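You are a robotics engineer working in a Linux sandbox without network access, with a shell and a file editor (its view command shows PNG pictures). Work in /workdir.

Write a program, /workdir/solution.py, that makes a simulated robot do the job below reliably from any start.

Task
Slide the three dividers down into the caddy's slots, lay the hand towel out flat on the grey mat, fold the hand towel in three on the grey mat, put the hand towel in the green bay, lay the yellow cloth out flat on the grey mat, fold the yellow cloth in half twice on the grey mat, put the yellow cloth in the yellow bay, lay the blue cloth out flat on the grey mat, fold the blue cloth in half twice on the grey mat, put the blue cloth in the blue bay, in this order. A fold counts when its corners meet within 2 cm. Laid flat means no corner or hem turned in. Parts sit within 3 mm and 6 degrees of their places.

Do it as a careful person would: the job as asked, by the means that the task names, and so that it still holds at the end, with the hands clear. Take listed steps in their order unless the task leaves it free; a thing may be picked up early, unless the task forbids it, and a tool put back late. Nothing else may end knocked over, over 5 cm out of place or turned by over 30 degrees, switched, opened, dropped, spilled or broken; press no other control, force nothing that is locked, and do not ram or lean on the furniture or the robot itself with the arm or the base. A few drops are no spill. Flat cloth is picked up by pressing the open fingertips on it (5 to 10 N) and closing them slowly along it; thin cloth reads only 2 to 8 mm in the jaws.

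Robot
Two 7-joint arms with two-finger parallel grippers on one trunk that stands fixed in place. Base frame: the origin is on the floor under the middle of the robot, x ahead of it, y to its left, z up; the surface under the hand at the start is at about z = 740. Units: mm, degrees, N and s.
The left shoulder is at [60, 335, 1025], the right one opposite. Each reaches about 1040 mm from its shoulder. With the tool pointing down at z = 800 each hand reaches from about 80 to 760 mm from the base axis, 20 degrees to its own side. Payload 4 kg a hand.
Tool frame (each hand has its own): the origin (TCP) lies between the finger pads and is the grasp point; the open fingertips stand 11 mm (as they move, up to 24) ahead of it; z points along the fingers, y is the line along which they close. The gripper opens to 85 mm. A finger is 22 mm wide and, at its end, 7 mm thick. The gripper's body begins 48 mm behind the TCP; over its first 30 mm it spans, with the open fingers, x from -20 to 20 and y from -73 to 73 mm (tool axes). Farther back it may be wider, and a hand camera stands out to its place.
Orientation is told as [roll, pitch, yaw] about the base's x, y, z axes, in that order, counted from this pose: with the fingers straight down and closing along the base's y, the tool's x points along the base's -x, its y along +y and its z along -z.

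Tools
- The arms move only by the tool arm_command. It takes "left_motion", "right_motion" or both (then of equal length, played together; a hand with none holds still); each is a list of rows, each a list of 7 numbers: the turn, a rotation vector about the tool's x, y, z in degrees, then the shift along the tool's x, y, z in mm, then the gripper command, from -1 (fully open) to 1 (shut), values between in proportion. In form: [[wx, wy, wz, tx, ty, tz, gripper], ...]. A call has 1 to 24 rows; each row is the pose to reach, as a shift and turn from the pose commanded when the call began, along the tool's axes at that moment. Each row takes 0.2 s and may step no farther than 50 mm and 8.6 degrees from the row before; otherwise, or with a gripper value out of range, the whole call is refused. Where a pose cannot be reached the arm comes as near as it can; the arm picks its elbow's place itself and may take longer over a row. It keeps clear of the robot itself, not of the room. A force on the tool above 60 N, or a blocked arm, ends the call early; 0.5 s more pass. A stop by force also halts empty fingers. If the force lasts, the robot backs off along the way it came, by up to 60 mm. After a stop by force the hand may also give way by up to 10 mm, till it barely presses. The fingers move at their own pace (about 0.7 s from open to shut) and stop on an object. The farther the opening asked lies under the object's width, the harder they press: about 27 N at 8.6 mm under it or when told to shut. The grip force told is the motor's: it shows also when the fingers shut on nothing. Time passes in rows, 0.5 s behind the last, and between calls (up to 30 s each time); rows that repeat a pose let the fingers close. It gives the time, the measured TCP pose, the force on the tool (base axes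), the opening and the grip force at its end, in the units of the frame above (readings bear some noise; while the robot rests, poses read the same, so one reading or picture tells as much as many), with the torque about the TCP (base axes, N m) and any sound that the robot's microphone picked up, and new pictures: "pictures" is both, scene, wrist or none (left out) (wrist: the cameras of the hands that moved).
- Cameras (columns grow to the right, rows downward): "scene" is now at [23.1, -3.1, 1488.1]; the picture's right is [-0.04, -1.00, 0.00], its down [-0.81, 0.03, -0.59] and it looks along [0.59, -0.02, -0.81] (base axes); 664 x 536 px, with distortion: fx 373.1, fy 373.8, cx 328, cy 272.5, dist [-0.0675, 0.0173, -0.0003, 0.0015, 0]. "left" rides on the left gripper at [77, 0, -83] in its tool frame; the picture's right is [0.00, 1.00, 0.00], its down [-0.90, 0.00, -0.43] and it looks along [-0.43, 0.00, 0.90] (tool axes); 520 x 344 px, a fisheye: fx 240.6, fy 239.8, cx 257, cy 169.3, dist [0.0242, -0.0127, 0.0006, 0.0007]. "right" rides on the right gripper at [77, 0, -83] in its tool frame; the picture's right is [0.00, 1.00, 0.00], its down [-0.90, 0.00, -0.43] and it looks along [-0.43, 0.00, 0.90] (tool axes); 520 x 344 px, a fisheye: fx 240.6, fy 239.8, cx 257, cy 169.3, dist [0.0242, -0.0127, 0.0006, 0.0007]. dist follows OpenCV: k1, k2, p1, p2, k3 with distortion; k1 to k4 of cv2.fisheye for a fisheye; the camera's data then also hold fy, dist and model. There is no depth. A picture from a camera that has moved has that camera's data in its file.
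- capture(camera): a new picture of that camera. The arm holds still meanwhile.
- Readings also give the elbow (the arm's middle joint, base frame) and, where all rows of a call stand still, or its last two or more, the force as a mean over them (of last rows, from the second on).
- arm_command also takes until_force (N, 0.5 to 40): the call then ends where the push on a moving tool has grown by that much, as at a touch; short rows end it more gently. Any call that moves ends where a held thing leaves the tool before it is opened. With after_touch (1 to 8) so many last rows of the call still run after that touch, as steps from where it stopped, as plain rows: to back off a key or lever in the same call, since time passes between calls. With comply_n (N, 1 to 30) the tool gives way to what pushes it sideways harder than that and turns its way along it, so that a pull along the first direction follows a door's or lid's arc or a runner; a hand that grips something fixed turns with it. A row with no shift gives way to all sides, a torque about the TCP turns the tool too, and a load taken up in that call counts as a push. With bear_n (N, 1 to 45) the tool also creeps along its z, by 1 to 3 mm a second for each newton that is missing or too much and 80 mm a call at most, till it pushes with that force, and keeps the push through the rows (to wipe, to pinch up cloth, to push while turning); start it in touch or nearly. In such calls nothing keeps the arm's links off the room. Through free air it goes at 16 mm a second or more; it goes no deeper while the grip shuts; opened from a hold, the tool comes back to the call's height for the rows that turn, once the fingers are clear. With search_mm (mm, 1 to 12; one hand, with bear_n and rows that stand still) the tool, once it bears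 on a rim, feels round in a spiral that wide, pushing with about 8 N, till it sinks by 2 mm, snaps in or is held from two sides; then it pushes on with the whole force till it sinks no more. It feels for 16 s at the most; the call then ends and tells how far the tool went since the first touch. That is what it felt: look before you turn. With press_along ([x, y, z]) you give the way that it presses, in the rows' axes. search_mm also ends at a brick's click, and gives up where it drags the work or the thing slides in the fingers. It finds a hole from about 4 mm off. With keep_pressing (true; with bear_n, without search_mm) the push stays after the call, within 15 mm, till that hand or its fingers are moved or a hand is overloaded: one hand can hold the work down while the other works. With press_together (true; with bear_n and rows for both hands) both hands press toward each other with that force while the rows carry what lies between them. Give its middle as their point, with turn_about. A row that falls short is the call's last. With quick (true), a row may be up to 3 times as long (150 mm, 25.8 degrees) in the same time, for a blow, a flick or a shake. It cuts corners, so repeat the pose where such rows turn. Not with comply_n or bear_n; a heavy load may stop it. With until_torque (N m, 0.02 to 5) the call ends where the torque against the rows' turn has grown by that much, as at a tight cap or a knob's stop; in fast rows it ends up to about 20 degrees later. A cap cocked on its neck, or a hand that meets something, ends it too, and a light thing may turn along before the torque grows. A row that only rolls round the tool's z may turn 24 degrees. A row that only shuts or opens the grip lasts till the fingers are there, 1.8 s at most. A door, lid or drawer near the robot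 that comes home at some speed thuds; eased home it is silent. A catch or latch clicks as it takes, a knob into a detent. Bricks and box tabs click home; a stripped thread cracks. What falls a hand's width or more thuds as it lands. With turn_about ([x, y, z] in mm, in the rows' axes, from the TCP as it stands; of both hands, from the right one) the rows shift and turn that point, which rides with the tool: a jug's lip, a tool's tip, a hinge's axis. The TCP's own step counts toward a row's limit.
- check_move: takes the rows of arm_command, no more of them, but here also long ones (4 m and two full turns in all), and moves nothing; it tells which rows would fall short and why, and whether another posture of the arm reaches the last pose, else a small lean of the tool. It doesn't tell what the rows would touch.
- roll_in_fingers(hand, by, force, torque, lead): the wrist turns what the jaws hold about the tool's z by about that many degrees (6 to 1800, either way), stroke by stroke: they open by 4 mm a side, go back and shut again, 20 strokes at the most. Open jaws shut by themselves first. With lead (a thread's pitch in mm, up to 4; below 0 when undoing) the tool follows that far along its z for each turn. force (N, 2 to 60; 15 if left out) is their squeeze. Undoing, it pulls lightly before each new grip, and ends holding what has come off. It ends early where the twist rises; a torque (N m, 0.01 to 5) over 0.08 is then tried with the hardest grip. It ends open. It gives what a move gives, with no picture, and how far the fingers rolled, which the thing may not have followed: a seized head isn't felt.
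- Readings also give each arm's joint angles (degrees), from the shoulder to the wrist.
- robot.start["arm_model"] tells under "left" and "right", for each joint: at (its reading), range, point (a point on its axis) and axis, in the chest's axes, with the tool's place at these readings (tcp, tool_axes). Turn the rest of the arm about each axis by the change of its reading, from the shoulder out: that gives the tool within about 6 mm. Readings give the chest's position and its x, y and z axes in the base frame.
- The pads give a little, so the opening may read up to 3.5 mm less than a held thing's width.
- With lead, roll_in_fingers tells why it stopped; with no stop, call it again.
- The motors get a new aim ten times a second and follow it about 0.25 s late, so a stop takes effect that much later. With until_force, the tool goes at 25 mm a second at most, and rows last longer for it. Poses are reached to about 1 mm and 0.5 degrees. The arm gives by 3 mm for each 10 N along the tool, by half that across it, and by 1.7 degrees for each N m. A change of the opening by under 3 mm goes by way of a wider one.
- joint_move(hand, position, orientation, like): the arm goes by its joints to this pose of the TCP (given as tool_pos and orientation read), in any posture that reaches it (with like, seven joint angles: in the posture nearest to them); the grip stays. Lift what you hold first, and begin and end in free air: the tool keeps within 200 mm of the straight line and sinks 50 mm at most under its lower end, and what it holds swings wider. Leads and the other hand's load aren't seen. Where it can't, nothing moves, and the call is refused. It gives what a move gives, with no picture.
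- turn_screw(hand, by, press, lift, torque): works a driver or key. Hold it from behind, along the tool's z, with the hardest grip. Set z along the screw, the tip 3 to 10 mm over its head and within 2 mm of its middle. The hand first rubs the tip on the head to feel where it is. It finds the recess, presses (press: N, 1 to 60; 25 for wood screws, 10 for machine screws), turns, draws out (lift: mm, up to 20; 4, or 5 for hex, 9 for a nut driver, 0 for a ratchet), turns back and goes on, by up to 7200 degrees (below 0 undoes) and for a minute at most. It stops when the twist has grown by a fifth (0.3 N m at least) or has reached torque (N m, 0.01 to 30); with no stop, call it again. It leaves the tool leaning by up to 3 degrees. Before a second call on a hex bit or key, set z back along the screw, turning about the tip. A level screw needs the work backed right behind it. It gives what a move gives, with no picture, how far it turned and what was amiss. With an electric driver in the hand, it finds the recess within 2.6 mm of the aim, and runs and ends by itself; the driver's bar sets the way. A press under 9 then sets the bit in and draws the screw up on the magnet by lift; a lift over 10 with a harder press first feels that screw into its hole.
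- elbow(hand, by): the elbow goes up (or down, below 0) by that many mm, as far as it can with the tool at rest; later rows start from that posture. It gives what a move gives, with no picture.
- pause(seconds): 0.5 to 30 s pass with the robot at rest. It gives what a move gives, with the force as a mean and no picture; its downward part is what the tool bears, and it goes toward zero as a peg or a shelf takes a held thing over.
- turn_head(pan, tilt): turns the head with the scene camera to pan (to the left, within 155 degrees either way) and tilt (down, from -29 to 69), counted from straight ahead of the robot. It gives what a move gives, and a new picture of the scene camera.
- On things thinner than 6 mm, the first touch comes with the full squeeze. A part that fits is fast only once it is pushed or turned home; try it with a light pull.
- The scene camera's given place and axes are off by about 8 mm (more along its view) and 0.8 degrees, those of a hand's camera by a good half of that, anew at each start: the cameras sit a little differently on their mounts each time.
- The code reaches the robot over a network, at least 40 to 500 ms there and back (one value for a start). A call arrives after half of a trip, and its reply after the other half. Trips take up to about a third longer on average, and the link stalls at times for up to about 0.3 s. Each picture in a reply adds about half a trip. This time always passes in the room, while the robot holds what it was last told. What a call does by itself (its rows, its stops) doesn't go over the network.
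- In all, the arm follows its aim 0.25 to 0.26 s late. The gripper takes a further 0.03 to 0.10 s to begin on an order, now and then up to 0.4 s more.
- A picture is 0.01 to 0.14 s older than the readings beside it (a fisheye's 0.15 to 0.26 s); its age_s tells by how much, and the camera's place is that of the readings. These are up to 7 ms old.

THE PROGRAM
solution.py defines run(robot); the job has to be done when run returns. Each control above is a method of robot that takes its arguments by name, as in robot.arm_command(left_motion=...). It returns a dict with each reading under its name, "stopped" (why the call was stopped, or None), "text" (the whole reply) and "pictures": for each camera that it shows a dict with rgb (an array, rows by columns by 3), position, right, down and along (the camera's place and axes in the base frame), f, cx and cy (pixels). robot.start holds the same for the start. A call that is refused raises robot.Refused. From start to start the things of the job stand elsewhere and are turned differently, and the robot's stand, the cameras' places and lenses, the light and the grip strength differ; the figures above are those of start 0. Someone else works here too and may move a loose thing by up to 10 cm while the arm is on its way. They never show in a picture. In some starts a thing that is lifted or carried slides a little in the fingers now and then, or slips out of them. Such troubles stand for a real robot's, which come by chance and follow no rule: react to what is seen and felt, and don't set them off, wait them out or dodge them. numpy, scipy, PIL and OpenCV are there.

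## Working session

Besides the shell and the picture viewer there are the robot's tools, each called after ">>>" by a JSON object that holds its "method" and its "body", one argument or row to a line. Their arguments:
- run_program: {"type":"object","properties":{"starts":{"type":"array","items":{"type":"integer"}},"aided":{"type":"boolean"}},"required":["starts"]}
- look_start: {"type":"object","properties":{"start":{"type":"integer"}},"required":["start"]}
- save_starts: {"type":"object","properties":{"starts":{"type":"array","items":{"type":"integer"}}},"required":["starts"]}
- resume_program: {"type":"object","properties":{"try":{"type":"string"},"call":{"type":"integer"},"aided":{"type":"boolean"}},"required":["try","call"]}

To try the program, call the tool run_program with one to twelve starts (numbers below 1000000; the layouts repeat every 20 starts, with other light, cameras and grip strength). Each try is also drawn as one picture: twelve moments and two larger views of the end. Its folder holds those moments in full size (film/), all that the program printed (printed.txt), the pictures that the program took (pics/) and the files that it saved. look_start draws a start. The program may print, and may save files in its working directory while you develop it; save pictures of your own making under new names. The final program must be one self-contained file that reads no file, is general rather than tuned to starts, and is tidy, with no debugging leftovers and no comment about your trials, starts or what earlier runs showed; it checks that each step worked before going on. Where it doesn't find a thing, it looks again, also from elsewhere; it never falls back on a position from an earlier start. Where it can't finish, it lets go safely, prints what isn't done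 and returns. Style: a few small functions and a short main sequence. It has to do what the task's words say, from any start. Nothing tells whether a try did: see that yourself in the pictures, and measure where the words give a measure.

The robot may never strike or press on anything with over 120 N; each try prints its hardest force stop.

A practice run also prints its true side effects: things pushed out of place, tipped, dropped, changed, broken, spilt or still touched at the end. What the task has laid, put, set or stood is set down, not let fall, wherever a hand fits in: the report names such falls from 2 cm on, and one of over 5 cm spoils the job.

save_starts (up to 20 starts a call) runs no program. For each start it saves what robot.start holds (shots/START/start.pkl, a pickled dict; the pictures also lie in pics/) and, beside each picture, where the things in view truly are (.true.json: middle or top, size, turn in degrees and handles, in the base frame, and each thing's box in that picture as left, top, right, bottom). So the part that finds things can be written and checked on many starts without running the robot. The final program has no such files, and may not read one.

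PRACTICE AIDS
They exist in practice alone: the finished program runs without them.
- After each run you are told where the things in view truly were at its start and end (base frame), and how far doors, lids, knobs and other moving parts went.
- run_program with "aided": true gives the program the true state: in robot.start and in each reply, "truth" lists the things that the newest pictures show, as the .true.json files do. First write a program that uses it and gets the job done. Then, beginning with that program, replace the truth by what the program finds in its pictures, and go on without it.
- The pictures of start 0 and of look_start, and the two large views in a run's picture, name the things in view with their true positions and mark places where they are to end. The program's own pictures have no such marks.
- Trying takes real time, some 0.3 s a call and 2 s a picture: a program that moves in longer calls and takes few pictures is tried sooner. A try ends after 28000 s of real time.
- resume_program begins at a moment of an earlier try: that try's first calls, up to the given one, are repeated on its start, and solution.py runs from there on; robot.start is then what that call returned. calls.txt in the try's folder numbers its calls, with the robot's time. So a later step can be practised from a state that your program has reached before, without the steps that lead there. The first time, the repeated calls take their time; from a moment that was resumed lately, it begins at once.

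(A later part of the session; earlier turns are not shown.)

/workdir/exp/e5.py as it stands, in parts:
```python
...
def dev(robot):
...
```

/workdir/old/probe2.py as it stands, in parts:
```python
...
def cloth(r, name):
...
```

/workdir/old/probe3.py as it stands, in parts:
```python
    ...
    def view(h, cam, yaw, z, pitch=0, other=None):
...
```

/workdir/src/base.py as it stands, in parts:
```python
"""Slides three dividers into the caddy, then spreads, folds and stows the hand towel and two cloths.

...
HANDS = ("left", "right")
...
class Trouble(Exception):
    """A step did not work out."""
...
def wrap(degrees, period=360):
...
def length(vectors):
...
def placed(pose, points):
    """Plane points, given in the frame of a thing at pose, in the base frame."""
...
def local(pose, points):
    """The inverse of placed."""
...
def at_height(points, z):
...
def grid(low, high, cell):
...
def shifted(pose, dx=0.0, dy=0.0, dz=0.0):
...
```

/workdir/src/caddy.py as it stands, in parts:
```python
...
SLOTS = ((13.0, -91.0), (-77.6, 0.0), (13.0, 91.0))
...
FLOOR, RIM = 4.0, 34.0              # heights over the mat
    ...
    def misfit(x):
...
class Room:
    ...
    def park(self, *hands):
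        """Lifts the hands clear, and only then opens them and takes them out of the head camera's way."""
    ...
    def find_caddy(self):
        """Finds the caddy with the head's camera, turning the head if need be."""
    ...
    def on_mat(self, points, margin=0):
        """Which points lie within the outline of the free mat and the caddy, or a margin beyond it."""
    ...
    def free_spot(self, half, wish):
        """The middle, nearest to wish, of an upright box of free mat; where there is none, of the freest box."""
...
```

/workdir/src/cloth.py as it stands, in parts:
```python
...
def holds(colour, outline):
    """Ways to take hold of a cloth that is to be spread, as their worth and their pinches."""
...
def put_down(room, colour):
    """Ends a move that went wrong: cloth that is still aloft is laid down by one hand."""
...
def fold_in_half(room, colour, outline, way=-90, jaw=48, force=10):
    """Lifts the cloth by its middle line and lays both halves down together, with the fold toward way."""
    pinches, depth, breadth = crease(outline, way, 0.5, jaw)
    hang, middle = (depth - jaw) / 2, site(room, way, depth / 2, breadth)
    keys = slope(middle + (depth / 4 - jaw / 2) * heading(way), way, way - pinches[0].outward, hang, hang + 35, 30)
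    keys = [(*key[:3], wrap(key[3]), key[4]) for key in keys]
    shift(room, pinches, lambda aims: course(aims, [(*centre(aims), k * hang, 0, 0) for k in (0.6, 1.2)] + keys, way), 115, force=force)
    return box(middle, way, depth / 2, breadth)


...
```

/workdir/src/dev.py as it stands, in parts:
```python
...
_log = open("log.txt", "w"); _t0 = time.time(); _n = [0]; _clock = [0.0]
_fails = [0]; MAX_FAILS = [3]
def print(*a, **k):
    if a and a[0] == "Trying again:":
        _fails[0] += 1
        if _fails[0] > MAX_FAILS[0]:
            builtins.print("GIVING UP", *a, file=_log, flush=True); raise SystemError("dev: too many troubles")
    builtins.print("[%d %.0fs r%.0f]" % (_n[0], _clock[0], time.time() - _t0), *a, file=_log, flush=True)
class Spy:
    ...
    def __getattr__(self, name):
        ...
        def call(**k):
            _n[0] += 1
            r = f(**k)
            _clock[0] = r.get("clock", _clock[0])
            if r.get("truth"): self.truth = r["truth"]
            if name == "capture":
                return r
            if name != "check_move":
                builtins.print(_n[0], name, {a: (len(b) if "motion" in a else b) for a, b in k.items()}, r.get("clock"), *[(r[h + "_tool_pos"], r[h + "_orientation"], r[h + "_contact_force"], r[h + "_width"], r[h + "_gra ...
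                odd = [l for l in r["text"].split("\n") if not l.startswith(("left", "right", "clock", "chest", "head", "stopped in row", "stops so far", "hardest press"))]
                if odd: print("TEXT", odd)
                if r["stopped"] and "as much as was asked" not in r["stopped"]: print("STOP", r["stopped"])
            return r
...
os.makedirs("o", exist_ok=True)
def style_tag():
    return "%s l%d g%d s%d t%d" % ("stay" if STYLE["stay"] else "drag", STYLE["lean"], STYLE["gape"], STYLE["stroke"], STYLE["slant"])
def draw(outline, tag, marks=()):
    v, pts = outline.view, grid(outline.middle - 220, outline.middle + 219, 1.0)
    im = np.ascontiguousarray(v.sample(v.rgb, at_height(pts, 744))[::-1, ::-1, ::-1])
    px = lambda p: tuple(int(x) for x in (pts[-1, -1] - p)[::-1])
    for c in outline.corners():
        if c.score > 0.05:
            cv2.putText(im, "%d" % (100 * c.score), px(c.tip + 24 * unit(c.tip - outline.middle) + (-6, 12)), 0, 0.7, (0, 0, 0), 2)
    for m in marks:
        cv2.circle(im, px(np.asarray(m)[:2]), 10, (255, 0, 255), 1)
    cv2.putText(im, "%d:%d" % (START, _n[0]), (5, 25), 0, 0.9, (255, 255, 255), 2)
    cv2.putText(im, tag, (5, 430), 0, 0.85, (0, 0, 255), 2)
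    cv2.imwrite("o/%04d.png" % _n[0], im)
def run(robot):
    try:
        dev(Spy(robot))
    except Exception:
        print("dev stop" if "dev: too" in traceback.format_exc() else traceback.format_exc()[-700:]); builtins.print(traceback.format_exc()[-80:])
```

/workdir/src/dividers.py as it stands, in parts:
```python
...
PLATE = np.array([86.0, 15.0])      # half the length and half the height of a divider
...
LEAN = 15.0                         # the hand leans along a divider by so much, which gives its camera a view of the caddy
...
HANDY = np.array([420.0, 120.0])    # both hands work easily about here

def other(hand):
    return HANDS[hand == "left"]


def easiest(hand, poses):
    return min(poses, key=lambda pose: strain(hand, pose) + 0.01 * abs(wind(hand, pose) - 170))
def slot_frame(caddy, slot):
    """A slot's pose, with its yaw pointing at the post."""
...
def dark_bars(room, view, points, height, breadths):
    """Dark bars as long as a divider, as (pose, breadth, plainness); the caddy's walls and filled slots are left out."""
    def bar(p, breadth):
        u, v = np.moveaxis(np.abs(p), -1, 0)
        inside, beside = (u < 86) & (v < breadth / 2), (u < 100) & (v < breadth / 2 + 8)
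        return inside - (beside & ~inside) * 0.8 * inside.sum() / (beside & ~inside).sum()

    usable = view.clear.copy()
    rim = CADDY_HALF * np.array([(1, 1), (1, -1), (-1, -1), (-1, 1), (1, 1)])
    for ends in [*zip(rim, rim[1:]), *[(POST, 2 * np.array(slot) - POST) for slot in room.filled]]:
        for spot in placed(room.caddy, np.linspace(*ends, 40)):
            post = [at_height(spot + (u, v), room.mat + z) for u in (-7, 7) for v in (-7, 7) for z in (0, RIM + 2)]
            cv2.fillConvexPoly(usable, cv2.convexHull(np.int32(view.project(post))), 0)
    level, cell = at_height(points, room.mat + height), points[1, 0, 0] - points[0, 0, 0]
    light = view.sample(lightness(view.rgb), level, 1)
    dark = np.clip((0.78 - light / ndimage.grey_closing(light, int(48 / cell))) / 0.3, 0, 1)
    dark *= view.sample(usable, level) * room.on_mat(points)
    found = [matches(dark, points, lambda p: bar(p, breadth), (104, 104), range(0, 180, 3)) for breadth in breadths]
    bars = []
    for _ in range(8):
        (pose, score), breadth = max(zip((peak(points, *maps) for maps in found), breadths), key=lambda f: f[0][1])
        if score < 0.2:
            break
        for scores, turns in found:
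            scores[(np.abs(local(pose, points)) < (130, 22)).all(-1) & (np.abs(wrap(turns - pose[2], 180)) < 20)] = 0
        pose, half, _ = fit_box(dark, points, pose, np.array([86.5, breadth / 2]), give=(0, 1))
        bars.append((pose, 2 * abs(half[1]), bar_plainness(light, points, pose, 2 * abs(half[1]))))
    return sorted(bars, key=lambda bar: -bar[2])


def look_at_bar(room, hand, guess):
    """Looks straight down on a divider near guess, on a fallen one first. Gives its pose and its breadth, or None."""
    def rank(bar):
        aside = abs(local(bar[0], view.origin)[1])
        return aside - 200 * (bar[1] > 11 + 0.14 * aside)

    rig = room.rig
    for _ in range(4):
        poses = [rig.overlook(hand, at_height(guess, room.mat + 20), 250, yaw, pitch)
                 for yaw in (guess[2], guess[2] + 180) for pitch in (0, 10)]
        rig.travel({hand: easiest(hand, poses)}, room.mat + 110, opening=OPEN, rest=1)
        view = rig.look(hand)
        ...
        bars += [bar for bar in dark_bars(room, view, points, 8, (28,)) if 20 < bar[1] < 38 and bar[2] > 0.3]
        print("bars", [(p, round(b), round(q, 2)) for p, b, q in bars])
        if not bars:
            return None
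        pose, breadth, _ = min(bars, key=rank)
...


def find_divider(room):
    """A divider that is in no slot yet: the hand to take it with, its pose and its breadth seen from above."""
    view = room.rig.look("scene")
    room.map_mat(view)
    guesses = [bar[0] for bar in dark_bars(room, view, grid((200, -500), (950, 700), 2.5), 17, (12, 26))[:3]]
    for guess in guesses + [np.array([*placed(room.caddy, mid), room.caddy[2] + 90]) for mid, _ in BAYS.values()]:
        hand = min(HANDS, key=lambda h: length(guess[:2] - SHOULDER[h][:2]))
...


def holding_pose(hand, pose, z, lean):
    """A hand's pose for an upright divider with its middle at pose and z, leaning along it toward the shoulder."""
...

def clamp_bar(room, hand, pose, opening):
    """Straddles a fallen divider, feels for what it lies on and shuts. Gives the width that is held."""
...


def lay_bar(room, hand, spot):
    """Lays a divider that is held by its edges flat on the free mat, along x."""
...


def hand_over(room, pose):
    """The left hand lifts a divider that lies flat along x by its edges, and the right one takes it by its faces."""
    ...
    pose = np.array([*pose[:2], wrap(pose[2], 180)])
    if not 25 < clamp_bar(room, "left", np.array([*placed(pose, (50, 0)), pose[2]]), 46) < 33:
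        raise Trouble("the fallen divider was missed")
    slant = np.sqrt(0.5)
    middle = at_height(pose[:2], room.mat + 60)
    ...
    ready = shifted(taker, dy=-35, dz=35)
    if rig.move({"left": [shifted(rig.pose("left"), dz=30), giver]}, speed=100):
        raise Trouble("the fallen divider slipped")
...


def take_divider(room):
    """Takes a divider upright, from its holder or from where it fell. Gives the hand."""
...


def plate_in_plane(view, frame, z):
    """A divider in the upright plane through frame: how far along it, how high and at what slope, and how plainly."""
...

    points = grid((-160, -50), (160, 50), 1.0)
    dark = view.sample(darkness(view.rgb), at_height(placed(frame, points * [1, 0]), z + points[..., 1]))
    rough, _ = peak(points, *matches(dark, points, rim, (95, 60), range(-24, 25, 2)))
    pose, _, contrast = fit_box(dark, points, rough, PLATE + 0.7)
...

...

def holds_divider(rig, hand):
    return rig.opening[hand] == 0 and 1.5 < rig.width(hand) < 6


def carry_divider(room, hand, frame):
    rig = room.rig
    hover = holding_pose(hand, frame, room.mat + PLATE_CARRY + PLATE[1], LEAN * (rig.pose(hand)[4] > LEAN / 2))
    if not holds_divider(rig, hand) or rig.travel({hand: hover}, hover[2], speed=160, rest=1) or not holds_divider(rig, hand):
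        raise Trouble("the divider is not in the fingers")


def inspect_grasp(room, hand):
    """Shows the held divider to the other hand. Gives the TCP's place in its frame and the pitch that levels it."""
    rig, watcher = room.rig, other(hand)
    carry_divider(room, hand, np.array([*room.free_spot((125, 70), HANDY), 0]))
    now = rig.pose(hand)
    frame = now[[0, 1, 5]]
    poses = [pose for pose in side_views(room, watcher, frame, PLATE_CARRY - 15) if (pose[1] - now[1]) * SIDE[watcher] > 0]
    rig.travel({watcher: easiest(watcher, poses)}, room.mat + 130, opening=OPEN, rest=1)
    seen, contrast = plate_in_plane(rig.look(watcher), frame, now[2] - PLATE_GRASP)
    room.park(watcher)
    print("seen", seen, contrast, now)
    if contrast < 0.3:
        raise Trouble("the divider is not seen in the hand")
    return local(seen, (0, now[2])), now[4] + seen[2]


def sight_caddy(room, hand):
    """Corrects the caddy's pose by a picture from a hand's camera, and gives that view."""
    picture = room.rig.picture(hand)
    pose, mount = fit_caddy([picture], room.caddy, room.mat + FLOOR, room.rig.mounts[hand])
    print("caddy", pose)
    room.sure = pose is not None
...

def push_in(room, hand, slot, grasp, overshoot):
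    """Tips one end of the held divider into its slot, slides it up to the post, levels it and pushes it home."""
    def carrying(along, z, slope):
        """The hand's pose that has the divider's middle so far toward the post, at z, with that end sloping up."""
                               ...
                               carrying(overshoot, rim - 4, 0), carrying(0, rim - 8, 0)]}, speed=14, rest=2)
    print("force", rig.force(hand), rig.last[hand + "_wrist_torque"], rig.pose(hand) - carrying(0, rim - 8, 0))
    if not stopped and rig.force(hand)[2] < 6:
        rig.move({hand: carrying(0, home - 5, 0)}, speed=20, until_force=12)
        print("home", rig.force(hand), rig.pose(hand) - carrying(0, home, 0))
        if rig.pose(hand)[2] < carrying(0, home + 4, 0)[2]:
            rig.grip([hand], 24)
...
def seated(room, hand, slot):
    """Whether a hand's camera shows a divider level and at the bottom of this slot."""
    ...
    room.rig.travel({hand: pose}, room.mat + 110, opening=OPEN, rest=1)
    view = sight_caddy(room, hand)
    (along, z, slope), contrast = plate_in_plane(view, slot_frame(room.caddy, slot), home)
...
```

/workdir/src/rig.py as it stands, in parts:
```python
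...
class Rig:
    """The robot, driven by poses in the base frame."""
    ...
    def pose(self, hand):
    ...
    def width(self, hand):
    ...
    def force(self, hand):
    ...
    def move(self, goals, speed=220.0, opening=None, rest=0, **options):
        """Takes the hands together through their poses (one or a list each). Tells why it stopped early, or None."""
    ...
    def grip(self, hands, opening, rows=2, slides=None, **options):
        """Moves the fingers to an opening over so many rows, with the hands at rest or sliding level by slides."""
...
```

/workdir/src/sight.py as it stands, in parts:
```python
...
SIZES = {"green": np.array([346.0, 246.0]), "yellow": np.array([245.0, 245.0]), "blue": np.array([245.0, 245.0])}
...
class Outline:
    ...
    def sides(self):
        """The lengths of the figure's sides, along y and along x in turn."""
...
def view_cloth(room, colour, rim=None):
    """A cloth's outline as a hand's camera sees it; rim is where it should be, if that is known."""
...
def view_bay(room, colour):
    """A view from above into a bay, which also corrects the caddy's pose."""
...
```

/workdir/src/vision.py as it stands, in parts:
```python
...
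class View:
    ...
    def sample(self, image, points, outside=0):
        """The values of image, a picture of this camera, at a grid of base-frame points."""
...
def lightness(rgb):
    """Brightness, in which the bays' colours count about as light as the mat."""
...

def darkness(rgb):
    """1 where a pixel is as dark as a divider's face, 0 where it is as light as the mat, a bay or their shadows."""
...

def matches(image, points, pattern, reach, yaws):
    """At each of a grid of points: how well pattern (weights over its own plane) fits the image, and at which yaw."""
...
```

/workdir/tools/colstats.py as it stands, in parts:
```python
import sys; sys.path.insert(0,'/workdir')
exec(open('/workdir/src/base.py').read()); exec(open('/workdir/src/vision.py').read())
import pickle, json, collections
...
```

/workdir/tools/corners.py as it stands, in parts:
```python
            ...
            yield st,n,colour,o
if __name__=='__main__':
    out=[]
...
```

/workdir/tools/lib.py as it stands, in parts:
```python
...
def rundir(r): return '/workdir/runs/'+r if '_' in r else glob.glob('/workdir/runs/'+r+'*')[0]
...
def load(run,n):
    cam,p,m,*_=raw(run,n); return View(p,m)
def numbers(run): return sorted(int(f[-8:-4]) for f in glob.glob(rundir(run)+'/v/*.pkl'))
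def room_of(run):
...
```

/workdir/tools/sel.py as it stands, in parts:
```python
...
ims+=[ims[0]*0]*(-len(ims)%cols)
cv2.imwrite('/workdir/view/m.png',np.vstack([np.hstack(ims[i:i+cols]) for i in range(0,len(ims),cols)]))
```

```bash
cd /workdir && python3 - <<'EOF'
p='/workdir/src/cloth.py'; s=open(p).read()
s=s.replace('''way, way - pinches[0].outward, hang, hang + 35, 30)
    keys = [(*key[:3], wrap(key[3]), key[4]) for key in keys]
''','''way, wrap(way - pinches[0].outward), hang, hang + 35, 30)
''')
s+='''

def fold_again(room, colour, outline):
    return fold_in_half(room, colour, outline, 0, 66)


def stow_square(room, colour, outline):
    pass
'''
open(p,'w').write(s)
p='/workdir/src/dev.py'; s=open(p).read()
a=s.index('def style_tag'); b=s.index('def draw(')
s=s[:a]+s[b:]
s=s.replace('''def run(robot):''','''LAST = [None]; TAG = [""]
_trace = trace
def trace(room, view, *a):
    o = _trace(room, view, *a)
    if o: o.view = view; LAST[0] = o
    return o
_pinch = pinch
def pinch(room, aims, jaw, force=10):
    if LAST[0]: draw(LAST[0], TAG[0], aims.values())
    try:
        _pinch(room, aims, jaw, force)
    finally:
        print("PINCH", TAG[0], {h: (a[[0, 1, 3, 5]].round().tolist(), room.rig.width(h)) for h, a in aims.items()})
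_clash = Rig.clash
def _c(self, goals):
    d = _clash(self, goals)
    if d > -5: print("CLASH", round(d), {h: (np.round(self.pose(h)).tolist(), np.round(g[-1]).tolist()) for h, g in goals.items()})
    return d
Rig.clash = _c
_route = Rig.route
def _r(self, goals):
    paths, d = _route(self, goals)
    if d > 3: print("ROUTE", round(d), [np.round(self.pose(h)).tolist() for h in HANDS], {h: np.round(g).tolist() for h, g in goals.items()})
    return paths, d
Rig.route = _r
def run(robot):''')
s=s.replace('''"stops so far", "hardest press"))]''','''"stops so far", "hardest press"))]''')
open(p,'w').write(s)
EOF
cat > src/main.py <<'EOF'


# ---------------------------------------------------------------- the job

NAMES = {"green": "the hand towel", "yellow": "the yellow cloth", "blue": "the blue cloth"}
# A shape that a cloth goes through: its sides along y and x, by how much they may fall short and be over,
# how far its outline may stray from straight sides, and the step that leads on from it.
Stage = namedtuple("Stage", "sides short over misfit step")


def stages(colour):
    if colour == "green":
        return [Stage(SIZES[colour], 11, 12, 6.5, fold_in_three), Stage((116, 246), 14, 11, 12, stow_towel)]
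    return [Stage(SIZES[colour], 11, 12, 6.5, fold_in_half), Stage((122, 245), 12, 8, 8, fold_again),
            Stage((120, 118), 14, 11, 14, stow_square)]


def has_shape(outline, stage, slack=0.0):
    excess = outline.sides() - np.tile(stage.sides, 2)
    return -stage.short < excess.min() and excess.max() < stage.over and outline.misfit() < stage.misfit + slack


def put_away(room, colour):
    """Lays a cloth out, folds it and stows it; whenever it doesn't have the shape that is due, it is laid out anew."""
    shapes, due, rim, near_misses, done = stages(colour), 0, None, 0, []
    room.blocked[:] = False
    for _ in range(60):
        try:
            put_down(room, colour)
            outline, rim = view_cloth(room, colour, rim), None
            slack = np.clip(0.7 * (near_misses - 3), 0, 4)
            stage = next((k for k in (due, due - 1) if 0 <= k < len(shapes) and has_shape(outline, shapes[k], slack * (k == 0))), None)
            stage = None if done[-3:] == [stage] * 3 else stage
            near_misses = near_misses + has_shape(outline, shapes[0], 5) if stage is None else 0
            done.append(stage)
            due, step = (0, spread) if stage is None else (stage + 1, shapes[stage].step)
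            rim = step(room, colour, outline)
            if due == len(shapes) and is_stowed(room, colour):
                return
        except Trouble as trouble:
            rim = None
            print("Trying again:", trouble)
    raise Trouble("too many attempts")


def is_stowed(room, colour):
    view_bay(room, colour)
    return True
EOF
cat > /tmp/pl.py <<'EOF'
exec(open('/workdir/tools/lib.py').read())
import re
for f in sorted(glob.glob('/workdir/runs/010_start*/log.txt')):
    run=f.split('/')[-2]
    for l in open(f):
        if ' seen ' in l or 'seated' in l or 'Trying again' in l: print(run[-3:], l.strip()[:150])
EOF
python3 /tmp/pl.py | head -120
```

```text
106 [44 133s r238] seen [ -5.6 817.9   0.2] 0.59547174 [ 413.2  120.6  841.7    0.3   14.9 -179.9]
106 [54 153s r273] seated 7.3999908419261375 -0.9999996729754912 -4.711613434592298e-09 0.57114434
106 [78 216s r340] seen [ -7.4 813.7  -0. ] 0.5698893 [413.1 119.  838.3  -0.2  15.2 179.9]
106 [88 235s r368] seated -7.007784334552895 -1.1360587743129145 0.4417053164647801 0.57521635
106 [124 336s r463] seen [  3.6 813.5  -1.1] 0.6570275 [ 419.6  224.3  838.6   -0.1    0.3 -179.9]
106 [131 348s r488] Trying again: the caddy is not to be seen
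106 [135 360s r499] seen [  3.6 815.5  -0.5] 0.66548216 [ 420.8  224.9  840.7    0.    -0.2 -179.9]
106 [142 372s r526] Trying again: the caddy is not to be seen
106 [146 384s r536] seen [  3.9 813.6  -0.5] 0.66010374 [ 420.   226.2  838.6    0.    -0.2 -179.9]
106 [153 397s r566] Trying again: the caddy is not to be seen
106 [157 410s r577] seen [  3.5 815.1  -1.2] 0.65797544 [419.6 225.  840.1   0.    0.3 179.6]
106 [164 423s r606] Trying again: the caddy is not to be seen
106 [168 435s r618] seen [  3.5 814.6  -1.1] 0.6551591 [ 419.6  225.   840.     0.     0.2 -179.9]
106 GIVING UP Trying again: the caddy is not to be seen
111 [44 145s r244] seen [ 77.7 848.3  -3. ] 0.107446045 [413.8 141.7 840.   -0.2  15.1 179.7]
111 [44 145s r244] Trying again: the divider is not seen in the hand
111 [48 158s r256] seen [ -5.7 816.    0.7] 0.3454876 [ 413.7  139.5  840.    -0.2   15.1 -179.8]
111 [55 176s r280] Trying again: the divider did not go in
111 [59 191s r295] seen [ -6.8 815.6  -8.6] 0.3573714 [ 409.8  139.6  838.4    0.1   15.  -180. ]
111 [69 214s r330] seated 7.392737068848897 -0.38321311533093194 -0.269540784454195 0.5509374
111 [97 296s r408] seen [ 78.5 854.4  -3.2] 0.10628639 [ 413.8  276.2  840.4    0.    15.2 -179.7]
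111 [97 296s r408] Trying again: the divider is not seen in the hand
111 [101 310s r419] seen [ 77.5 848.6  -1. ] 0.09708166 [ 414.3  274.2  839.     0.    15.1 -179.8]
111 [101 310s r419] Trying again: the divider is not seen in the hand
111 [105 323s r432] seen [ 77.9 846.9  -4.2] 0.11665484 [413.1 275.1 839.3   0.   14.6 179.7]
111 GIVING UP Trying again: the divider is not seen in the hand
119 [44 135s r241] seen [ -6.1 815.1   1. ] 0.46529657 [ 413.   120.6  840.5    0.2   14.9 -179.9]
119 [54 156s r272] seated 7.407210926804668 -0.905942348709118 -0.38014367505541424 0.5785649
119 [97 287s r412] Trying again: the divider is not in the fingers
119 [116 344s r476] Trying again: no divider is to be seen
119 [135 404s r543] seen [-43.1 817.6   0.5] 0.5115243 [420.6 271.3 839.2  -0.2  -0.1 179.6]
119 [145 426s r572] seated -6.406714096465188 -1.1556381878315278 0.3587915097893982 0.46106863
119 [156 461s r608] Trying again: the divider is not in the fingers
119 [169 496s r648] Trying again: the divider is not in the fingers
119 GIVING UP Trying again: the divider is not in the fingers
```

```bash
cd /workdir && cat > /tmp/plates.py <<'EOF'
exec(open('/workdir/tools/lib.py').read())
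import re
def cases():
    for f in sorted(glob.glob('/workdir/runs/009_start*/log.txt')+glob.glob('/workdir/runs/010_start*/log.txt')):
        run=f.split('/')[-2]; k=0; caddy=None
        if not glob.glob(rundir(run)+'/v/*.pkl'): continue
        for l in open(f):
            if not l.startswith('['): continue
            n=int(l[1:].split()[0]); body=l[l.index(']')+1:]
            nums=[float(x) for x in re.findall(r'-?\d+\.?\d*(?:e-?\d+)?',body)]
            if body.startswith(' caddy [') : caddy=np.array(nums)
            pic=max([m for m in numbers(run) if m<=n] or [0])
            if body.startswith(' seen ['):
                now=np.array(nums[4:]); yield run,pic,now[[0,1,5]],now[2]-24,nums[:4],'held'
            if body.startswith(' seated'):
                yield run,pic,slot_frame(caddy,SLOTS[k]),741+19,[nums[0],nums[1]+760,nums[2],nums[3]],'seat'; k+=1
if __name__=='__main__':
    tiles=[]
    for run,pic,frame,z,old,kind in cases():
        v=load(run,pic); points=grid((-160,-50),(160,50),1.0)
        im=v.sample(v.rgb,at_height(placed(frame,points*[1,0]),z+points[...,1])).transpose(1,0,2)[::-1,:,::-1].copy()
        cv2.putText(im,'%s:%d %.2f'%(run[:3]+'_'+run[9:],pic,old[3]),(2,12),0,0.45,(0,0,255),1); tiles.append(im)
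    while len(tiles)%4: tiles.append(tiles[0]*0)
    cv2.imwrite('/workdir/view/m.png',np.vstack([np.hstack(tiles[i:i+4]) for i in range(0,len(tiles),4)])); print(len(tiles))
EOF
python3 /tmp/plates.py
```

```text
56
```

View /workdir/view/m.png

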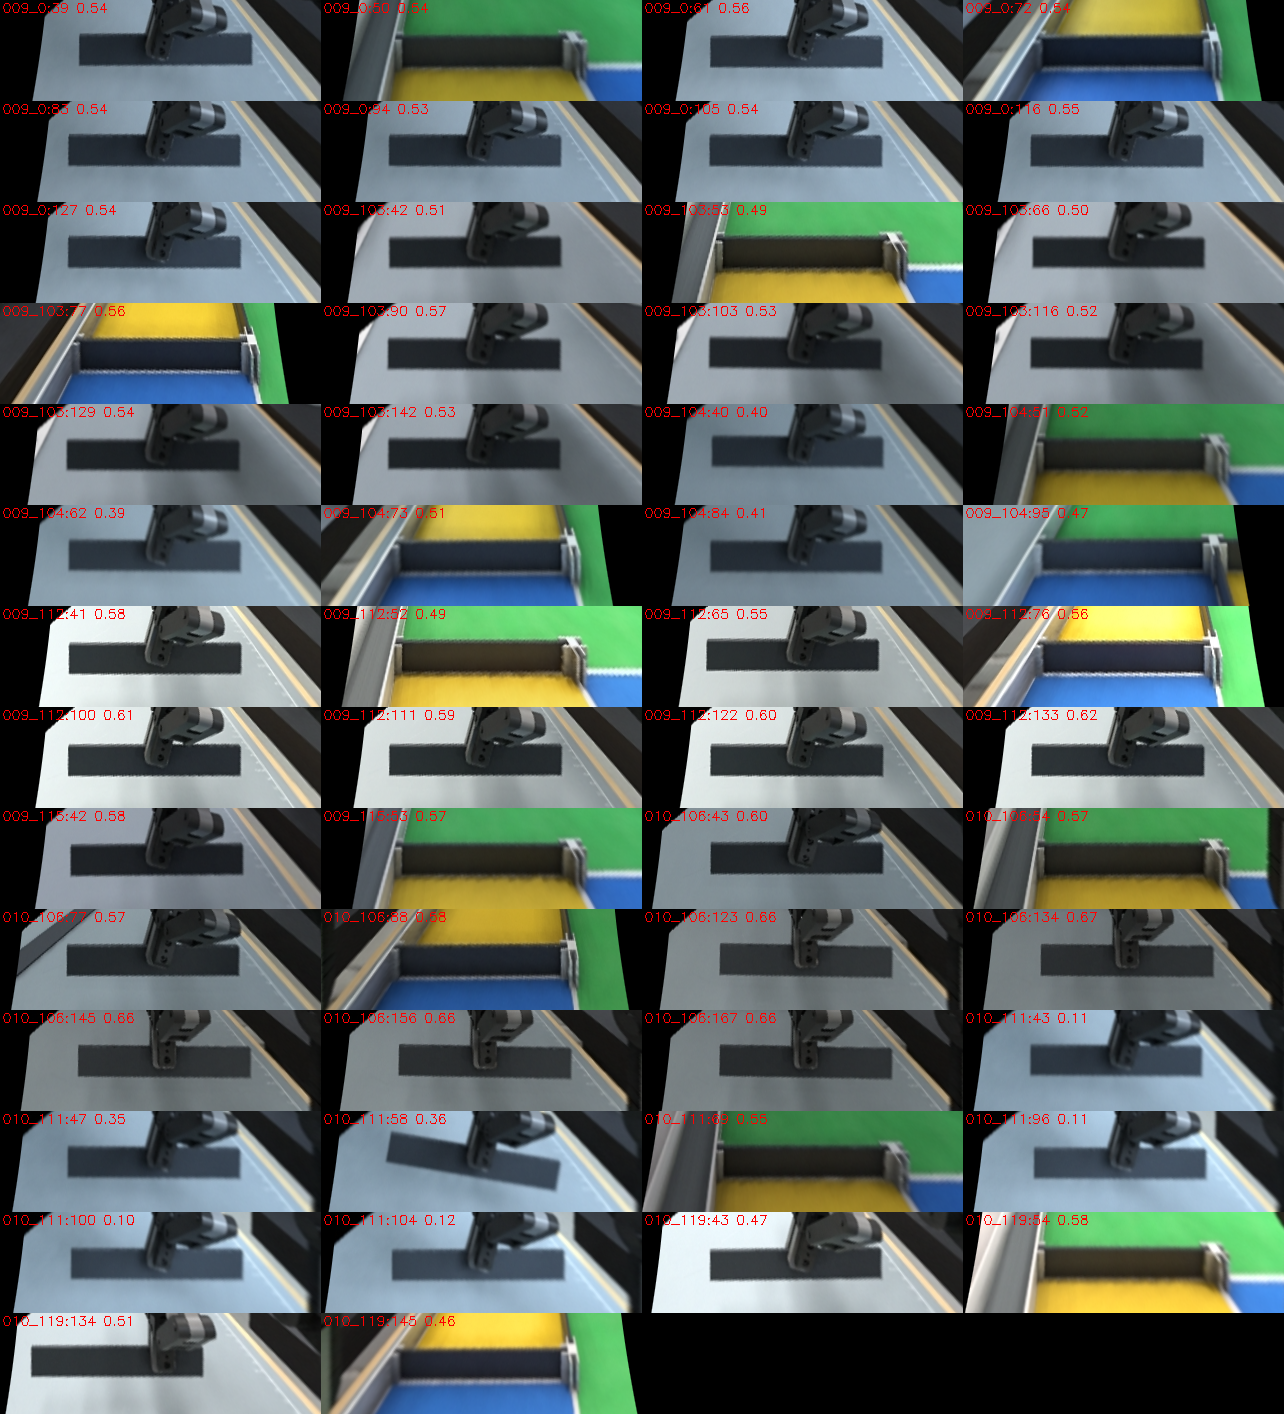

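```bash
cd /workdir && python3 - <<'EOF'
p='src/vision.py'; s=open(p).read()
a=s.index('def darkness('); b=s.index('def matches(')
s=s[:a]+'''def darkness(light, cell):
    """By what share each point of a picture with cells so large is darker than what lies round it."""
    return 1 - light / ndimage.grey_closing(light, int(48 / cell))


'''+s[b:]
open(p,'w').write(s)
p='src/dividers.py'; s=open(p).read()
s=s.replace("    dark = np.clip((0.78 - light / ndimage.grey_closing(light, int(48 / cell))) / 0.3, 0, 1)\n    dark *= view.sample(usable, level) * room.on_mat(points)\n",
"    dark = np.clip((darkness(light, cell) - 0.22) / 0.3, 0, 1) * view.sample(usable, level) * room.on_mat(points)\n")
s=s.replace("    dark = view.sample(darkness(view.rgb), at_height(placed(frame, points * [1, 0]), z + points[..., 1]))\n",
"    light = view.sample(lightness(view.rgb), at_height(placed(frame, points * [1, 0]), z + points[..., 1]), 1)\n    dark = np.clip((darkness(light, 1.0) - 0.1) / 0.45, 0, 1)\n")
s=s.replace('''def other(hand):
    return HANDS[hand == "left"]


''','')
open(p,'w').write(s)
EOF
cat > /tmp/pl2.py <<'EOF'
exec(open('/tmp/plates.py').read().split("if __name__")[0])
for run,pic,frame,z,old,kind in cases():
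    (a,zz,s),c=plate_in_plane(load(run,pic),frame,z)
    print(run[:3],run[9:],pic,kind,'old',np.array(old[:3]),round(old[3],2),'new',np.array([a,zz,s]),round(float(c),2),'diff',np.array([a,zz,s])-old[:3])
EOF
python3 /tmp/pl2.py
```

```text
009 0 39 held old [  4.8 816.7   0.5] 0.54 new [  5.  816.6   0.3] 0.57 diff [ 0.2 -0.1 -0.2]
009 0 50 seat old [ -4. 759.   0.] 0.54 new [ -3.  758.8   0.2] 0.41 diff [ 1.  -0.2  0.2]
009 0 61 held old [ -6. 816.   0.] 0.56 new [ -6. 816.   0.] 0.62 diff [0. 0. 0.]
009 0 72 seat old [ -6.4 758.5   0.4] 0.54 new [  0.7 758.5   0.5] 0.44 diff [ 7.1 -0.   0. ]
009 0 83 held old [ -6.4 818.4  -0. ] 0.54 new [ -6.  818.4   0. ] 0.57 diff [0.4 0.  0. ]
009 0 94 held old [ -6.6 815.4   0.2] 0.53 new [ -6.4 815.1   0. ] 0.56 diff [ 0.2 -0.3 -0.2]
009 0 105 held old [ -6.6 817.5   0. ] 0.54 new [ -6.6 817.5  -0. ] 0.57 diff [ 0. -0. -0.]
009 0 116 held old [ -6.6 816.1   0. ] 0.55 new [ -6.5 815.9  -0.1] 0.57 diff [ 0.1 -0.2 -0.1]
009 0 127 held old [ -6.4 816.7   0.2] 0.54 new [ -6.  816.6   0. ] 0.57 diff [ 0.4 -0.1 -0.2]
009 103 42 held old [ -6.  816.3   0.4] 0.51 new [ -6.3 816.4   0.5] 0.57 diff [-0.3  0.1  0.1]
009 103 53 seat old [ -4.4 759.4   0. ] 0.49 new [ -1.6 760.8  -0.2] 0.31 diff [ 2.8  1.4 -0.2]
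009 103 66 held old [ -5.  815.7  -0. ] 0.5 new [ -5.  815.7   0. ] 0.61 diff [0. 0. 0.]
009 103 77 seat old [ -5.4 758.6   0. ] 0.56 new [ 10.6 758.6  -0. ] 0.49 diff [16.  0. -0.]
009 103 90 held old [ -7.  814.9  -0.4] 0.57 new [ -7.1 814.8  -0.3] 0.65 diff [-0.1 -0.1  0.1]
009 103 103 held old [ -6.4 816.7  -0.6] 0.53 new [ -7.  817.   -0.4] 0.55 diff [-0.6  0.3  0.2]
009 103 116 held old [ -6.  815.8  -0. ] 0.52 new [ -6.6 816.2  -0. ] 0.56 diff [-0.6  0.4 -0. ]
009 103 129 held old [ -6.6 816.4  -0.1] 0.54 new [ -7.4 816.7   0.2] 0.56 diff [-0.8  0.3  0.3]
009 103 142 held old [ -6.6 818.2  -0. ] 0.53 new [ -7.  818.2   0. ] 0.56 diff [-0.4  0.   0. ]
009 104 40 held old [ -3.7 821.1   0.7] 0.4 new [ -5.  820.1   0. ] 0.48 diff [-1.3 -1.  -0.7]
009 104 51 seat old [ -4.9 759.5  -0.2] 0.52 new [ -3.  759.6  -0. ] 0.42 diff [1.9 0.1 0.2]
009 104 62 held old [ -4.7 814.8   0.5] 0.39 new [ -5.6 814.3  -0.2] 0.46 diff [-0.9 -0.5 -0.7]
009 104 73 seat old [ -6.1 758.3   0.5] 0.51 new [  1.9 758.4   0.5] 0.42 diff [8. 0. 0.]
009 104 84 held old [ -5.1 813.5   0.5] 0.41 new [ -6.  812.8   0. ] 0.49 diff [-0.9 -0.7 -0.5]
009 104 95 seat old [ -7.  760.2   0.2] 0.47 new [ 27.6 760.8   0.3] 0.42 diff [34.6  0.6  0.1]
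009 112 41 held old [ -5.4 813.3   0. ] 0.58 new [ -5.4 813.3  -0. ] 0.65 diff [ 0. -0. -0.]
009 112 52 seat old [ -5. 760.   0.] 0.49 new [ -1.6 760.6  -0.1] 0.33 diff [ 3.4  0.6 -0.1]
009 112 65 held old [ -9.6 816.4   0. ] 0.55 new [ -9.6 816.6   0. ] 0.63 diff [-0.   0.2  0. ]
009 112 76 seat old [ -5.4 759.   -0. ] 0.56 new [  9.  759.3   0.2] 0.53 diff [14.4  0.3  0.2]
009 112 100 held old [ -6.  816.    0.2] 0.61 new [ -6.  815.8   0. ] 0.68 diff [ 0.  -0.2 -0.2]
009 112 111 held old [ -6.  815.    0.3] 0.59 new [ -6.  815.1   0.2] 0.65 diff [ 0.   0.1 -0.1]
009 112 122 held old [ -5.4 812.8   0. ] 0.6 new [ -5.6 813.   -0.2] 0.62 diff [-0.2  0.2 -0.2]
009 112 133 held old [ -5.4 811.8   0. ] 0.62 new [ -5.4 811.8  -0. ] 0.65 diff [-0.  0. -0.]
009 115 42 held old [ -3.6 814.3   0.5] 0.58 new [ -3.6 814.5   0.5] 0.62 diff [-0.   0.2 -0. ]
009 115 53 seat old [  6.4 758.7  -0.2] 0.57 new [ -3.  759.1   0.3] 0.34 diff [-9.4  0.4  0.6]
010 106 43 held old [ -5.6 817.9   0.2] 0.6 new [ -5.6 818.1   0. ] 0.64 diff [-0.   0.2 -0.2]
010 106 54 seat old [  7.4 759.   -0. ] 0.57 new [ -1.  759.6   0. ] 0.34 diff [-8.4  0.6  0. ]
010 106 77 held old [ -7.4 813.7  -0. ] 0.57 new [ -7.4 813.7  -0. ] 0.64 diff [-0. -0. -0.]
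010 106 88 seat old [ -7.  758.9   0.4] 0.58 new [ -7.  758.5   0.7] 0.55 diff [ 0.  -0.3  0.2]
010 106 123 held old [  3.6 813.5  -1.1] 0.66 new [  3.6 813.5  -1.1] 0.68 diff [-0. -0.  0.]
010 106 134 held old [  3.6 815.5  -0.5] 0.67 new [  3.7 815.5  -0.5] 0.69 diff [ 0.1 -0.  -0. ]
010 106 145 held old [  3.9 813.6  -0.5] 0.66 new [  3.9 813.6  -0.5] 0.69 diff [ 0. -0. -0.]
010 106 156 held old [  3.5 815.1  -1.2] 0.66 new [  3.5 815.   -1.1] 0.68 diff [-0.  -0.1  0.1]
010 106 167 held old [  3.5 814.6  -1.1] 0.66 new [  3.4 814.6  -1.1] 0.68 diff [-0.1 -0.   0. ]
010 111 43 held old [ 77.7 848.3  -3. ] 0.11 new [ -7. 816.  -0.] 0.51 diff [-84.7 -32.3   3. ]
010 111 47 held old [ -5.7 816.    0.7] 0.35 new [ -6.6 815.1  -0.2] 0.57 diff [-0.9 -0.9 -0.9]
010 111 58 held old [ -6.8 815.6  -8.6] 0.36 new [ -8.1 814.5  -9.6] 0.58 diff [-1.3 -1.1 -1. ]
010 111 69 seat old [  7.4 759.6  -0.3] 0.55 new [ -0.6 759.6  -0. ] 0.4 diff [-8.  -0.   0.3]
010 111 96 held old [ 78.5 854.4  -3.2] 0.11 new [ -3.5 814.5  -0.4] 0.52 diff [-82.  -39.9   2.8]
010 111 100 held old [ 77.5 848.6  -1. ] 0.1 new [ -3.6 813.6  -0.4] 0.5 diff [-81.1 -35.    0.6]
010 111 104 held old [ 77.9 846.9  -4.2] 0.12 new [ -3.4 812.9  -0. ] 0.53 diff [-81.3 -34.    4.2]
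010 119 43 held old [ -6.1 815.1   1. ] 0.47 new [ -6.6 815.2   0.9] 0.58 diff [-0.5  0.1 -0.1]
010 119 54 seat old [  7.4 759.1  -0.4] 0.58 new [  7.  759.4  -0.1] 0.37 diff [-0.4  0.3  0.2]
010 119 134 held old [-43.1 817.6   0.5] 0.51 new [-43.4 817.6   0. ] 0.63 diff [-0.3 -0.  -0.5]
010 119 145 seat old [ -6.4 758.8   0.4] 0.46 new [ -6.3 758.7   0.5] 0.47 diff [ 0.1 -0.1  0.2]
```

```bash
cd /workdir && python3 - <<'EOF'
p='src/dividers.py'; s=open(p).read()
def rep(a,b):
    global s
    assert a in s, a
    s=s.replace(a,b)
rep('''    """Looks straight down on a divider near guess, on a fallen one first. Gives its pose and its breadth, or None."""
    def rank(bar):
        aside = abs(local(bar[0], view.origin)[1])
        return aside - 200 * (bar[1] > 11 + 0.14 * aside)
''','''    """Looks straight down on a divider near guess. Gives its pose and its breadth, or None.

    A fallen one comes first, unless a standing one leaves no room for the fingers.
    """
    def aside(bar):
        return abs(local(bar[0], view.origin)[1])

    def stands(bar):
        return bar[1] < 11 + 0.14 * aside(bar)

    def rank(bar):
        hemmed = any(stands(near) and (np.abs(local(bar[0], near[0])) < (120, 60)).all() for near in bars)
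        return aside(bar) + (0 if stands(bar) else 200 if hemmed else -200)
''')
rep('''        print("bars", [(p, round(b), round(q, 2)) for p, b, q in bars])
''','')
rep('''def find_divider(room):
    """A divider that is in no slot yet: the hand to take it with, its pose and its breadth seen from above."""
''','''def find_divider(room, hints):
    """A divider that is not home yet: the hand to take it with, its pose and its breadth seen from above."""
''')
rep("    for guess in guesses + [np.array","    for guess in hints + guesses + [np.array")
a=s.index('def clamp_bar('); b=s.index('def lay_bar(')
s=s[:a]+'''def holds_divider(rig, hand):
    return rig.holds(hand) and 1.5 < rig.width(hand) < 6


def holds_edges(rig, hand):
    return rig.holds(hand) and 25 < rig.width(hand) < 33


def clamp_bar(room, hand, pose, along):
    """Straddles a fallen divider so far along it, feels for what it lies on and shuts; anything else is let go again."""
    rig = room.rig
    above = easiest(hand, [np.array([*placed(pose, (along, 0)), room.mat + 85, 0, 0, yaw]) for yaw in (pose[2], pose[2] + 180)])
    rig.move({hand: above}, opening=46)
    rig.move({hand: shifted(above, dz=-72)}, speed=25, until_force=3)
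    rig.grip([hand], 0, rows=8, bear_n=2)
    if not holds_divider(rig, hand) and not holds_edges(rig, hand):
        rig.grip([hand], 46)
    rig.move({hand: shifted(rig.pose(hand), dz=42)}, speed=60)


def pull_bar(room, hand, pose):
    """Takes a standing divider by its faces and draws it up; anything else is let go again."""
    rig, hold = room.rig, holding_pose(hand, pose, room.mat + FLOOR + PLATE[1], LEAN)
    rig.move({hand: shifted(hold, dz=28)}, opening=26)
    if not rig.move({hand: hold}, speed=25, until_force=5):
        rig.grip([hand], 0, rows=4)
    if not holds_divider(rig, hand):
        rig.grip([hand], 26)
    rig.move({hand: shifted(rig.pose(hand), dz=42)}, speed=100)


'''+s[b:]
rep('''    if not 25 < clamp_bar(room, "left", np.array([*placed(pose, (50, 0)), pose[2]]), 46) < 33:
        raise Trouble("the fallen divider was missed")
''','''    clamp_bar(room, "left", pose, 50)
    if not holds_edges(rig, "left"):
        raise Trouble("the fallen divider was missed")
''')
rep('''    if rig.move({"left": [shifted(rig.pose("left"), dz=30), giver]}, speed=100):''','''    if rig.move({"left": giver}, speed=100):''')
a=s.index('def take_divider('); b=s.index('def plate_in_plane(')
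s=s[:a]+'''def take_divider(room, hints):
    """Takes a divider upright, from its holder or from where it fell. Gives the hand."""
    rig = room.rig
    for along in (0, 35, -35, 0):
        room.park(*HANDS)
        if not room.sure:
            room.find_caddy()
        hand, pose, breadth = find_divider(room, hints)
        spot = room.free_spot((125, 70), HANDY)
        if hand == "left" and breadth > 26 and abs(wrap(pose[2], 180)) < 15 and length(pose[:2] - spot) < 160:
            hand_over(room, pose)
            return "right"
        if breadth < 10:
            pull_bar(room, hand, pose)
        else:
            clamp_bar(room, hand, pose, along)
        if holds_divider(rig, hand):
            return hand
        if holds_edges(rig, hand):
            lay_bar(room, hand, spot)
            hints = []
    raise Trouble("a divider could not be taken up")


'''+s[b:]
rep('''def holds_divider(rig, hand):
    return rig.opening[hand] == 0 and 1.5 < rig.width(hand) < 6


''','')
rep('''    print("seen", seen, contrast, now)
''','')
a=s.index('def sight_caddy('); b=s.index('def push_in(')
s=s[:a]+s[b:]
rep("    sight_caddy(room, hand)\n","    room.sight_caddy(hand)\n")
rep('''    print("force", rig.force(hand), rig.last[hand + "_wrist_torque"], rig.pose(hand) - carrying(0, rim - 8, 0))
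''','')
rep('''        print("home", rig.force(hand), rig.pose(hand) - carrying(0, home, 0))
''','')
a=s.index("    view = sight_caddy(room, hand)")
s=s[:a]+'''    view = room.sight_caddy(hand)
    (_, z, slope), contrast = plate_in_plane(view, slot_frame(room.caddy, slot), home)
    return contrast > 0.22 and abs(z - home) < 3.5 and abs(slope) < 1.6


def fit_divider(room, slot):
    """Puts a divider into a slot; after an attempt, one that may be stuck there is looked for first."""
    hand, hints = "left", []
    for overshoot in (1.0, 2.0, 0.0, 1.0, 3.0, -1.0) * 2:
        try:
            if not holds_divider(room.rig, hand):
                hand = take_divider(room, hints)
            grasp = inspect_grasp(room, hand)
            if not room.sure:
                room.find_caddy()
            hints = [slot_frame(room.caddy, slot)]
            push_in(room, hand, slot, grasp, overshoot)
            if seated(room, hand, slot):
                return room.filled.append(slot)
        except Trouble as trouble:
            print("Trying again:", trouble)
    raise Trouble("a slot is still empty")
'''
open(p,'w').write(s)
p='src/dev.py'; s=open(p).read()
rep('''def run(robot):''','''def logged(name):
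    f = globals()[name]
    def g(*a, **k):
        r = f(*a, **k); print(name, r); return r
    globals()[name] = g
for _name in ("plate_in_plane", "look_at_bar", "seated"): logged(_name)
def run(robot):''')
rep("MAX_FAILS = [3]","MAX_FAILS = [1000]")
open(p,'w').write(s)
EOF
sed -n '/^def hand_over/,/^def take_divider/p' src/dividers.py
```

```text
def hand_over(room, pose):
    """The left hand lifts a divider that lies flat along x by its edges, and the right one takes it by its faces."""
    rig = room.rig
    pose = np.array([*pose[:2], wrap(pose[2], 180)])
    clamp_bar(room, "left", pose, 50)
    if not holds_edges(rig, "left"):
        raise Trouble("the fallen divider was missed")
    slant = np.sqrt(0.5)
    middle = at_height(pose[:2], room.mat + 60)
    giver = np.array([*middle + (50, 20.5 * slant, 20.5 * slant), 45, 0, 180])
    taker = np.array([*middle + (-10, -PLATE_GRASP * slant, PLATE_GRASP * slant), 45, 0, 0])
    ready = shifted(taker, dy=-35, dz=35)
    if rig.move({"left": giver}, speed=100):
        raise Trouble("the fallen divider slipped")
    rig.travel({"right": shifted(ready, dy=-50, dz=50)}, room.mat + 140, opening=30)
    rig.move({"right": [ready, taker]}, speed=60)
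    rig.grip(["right"], 0, rows=5)
    rig.grip(["left"], 48)
    rig.move({"left": shifted(giver, dy=70, dz=70)}, speed=100)
    room.park("left")
    rig.move({"right": np.array([*middle[:2], room.mat + PLATE_CARRY + 40, 0, 0, 0])}, speed=100)


def take_divider(room, hints):
```

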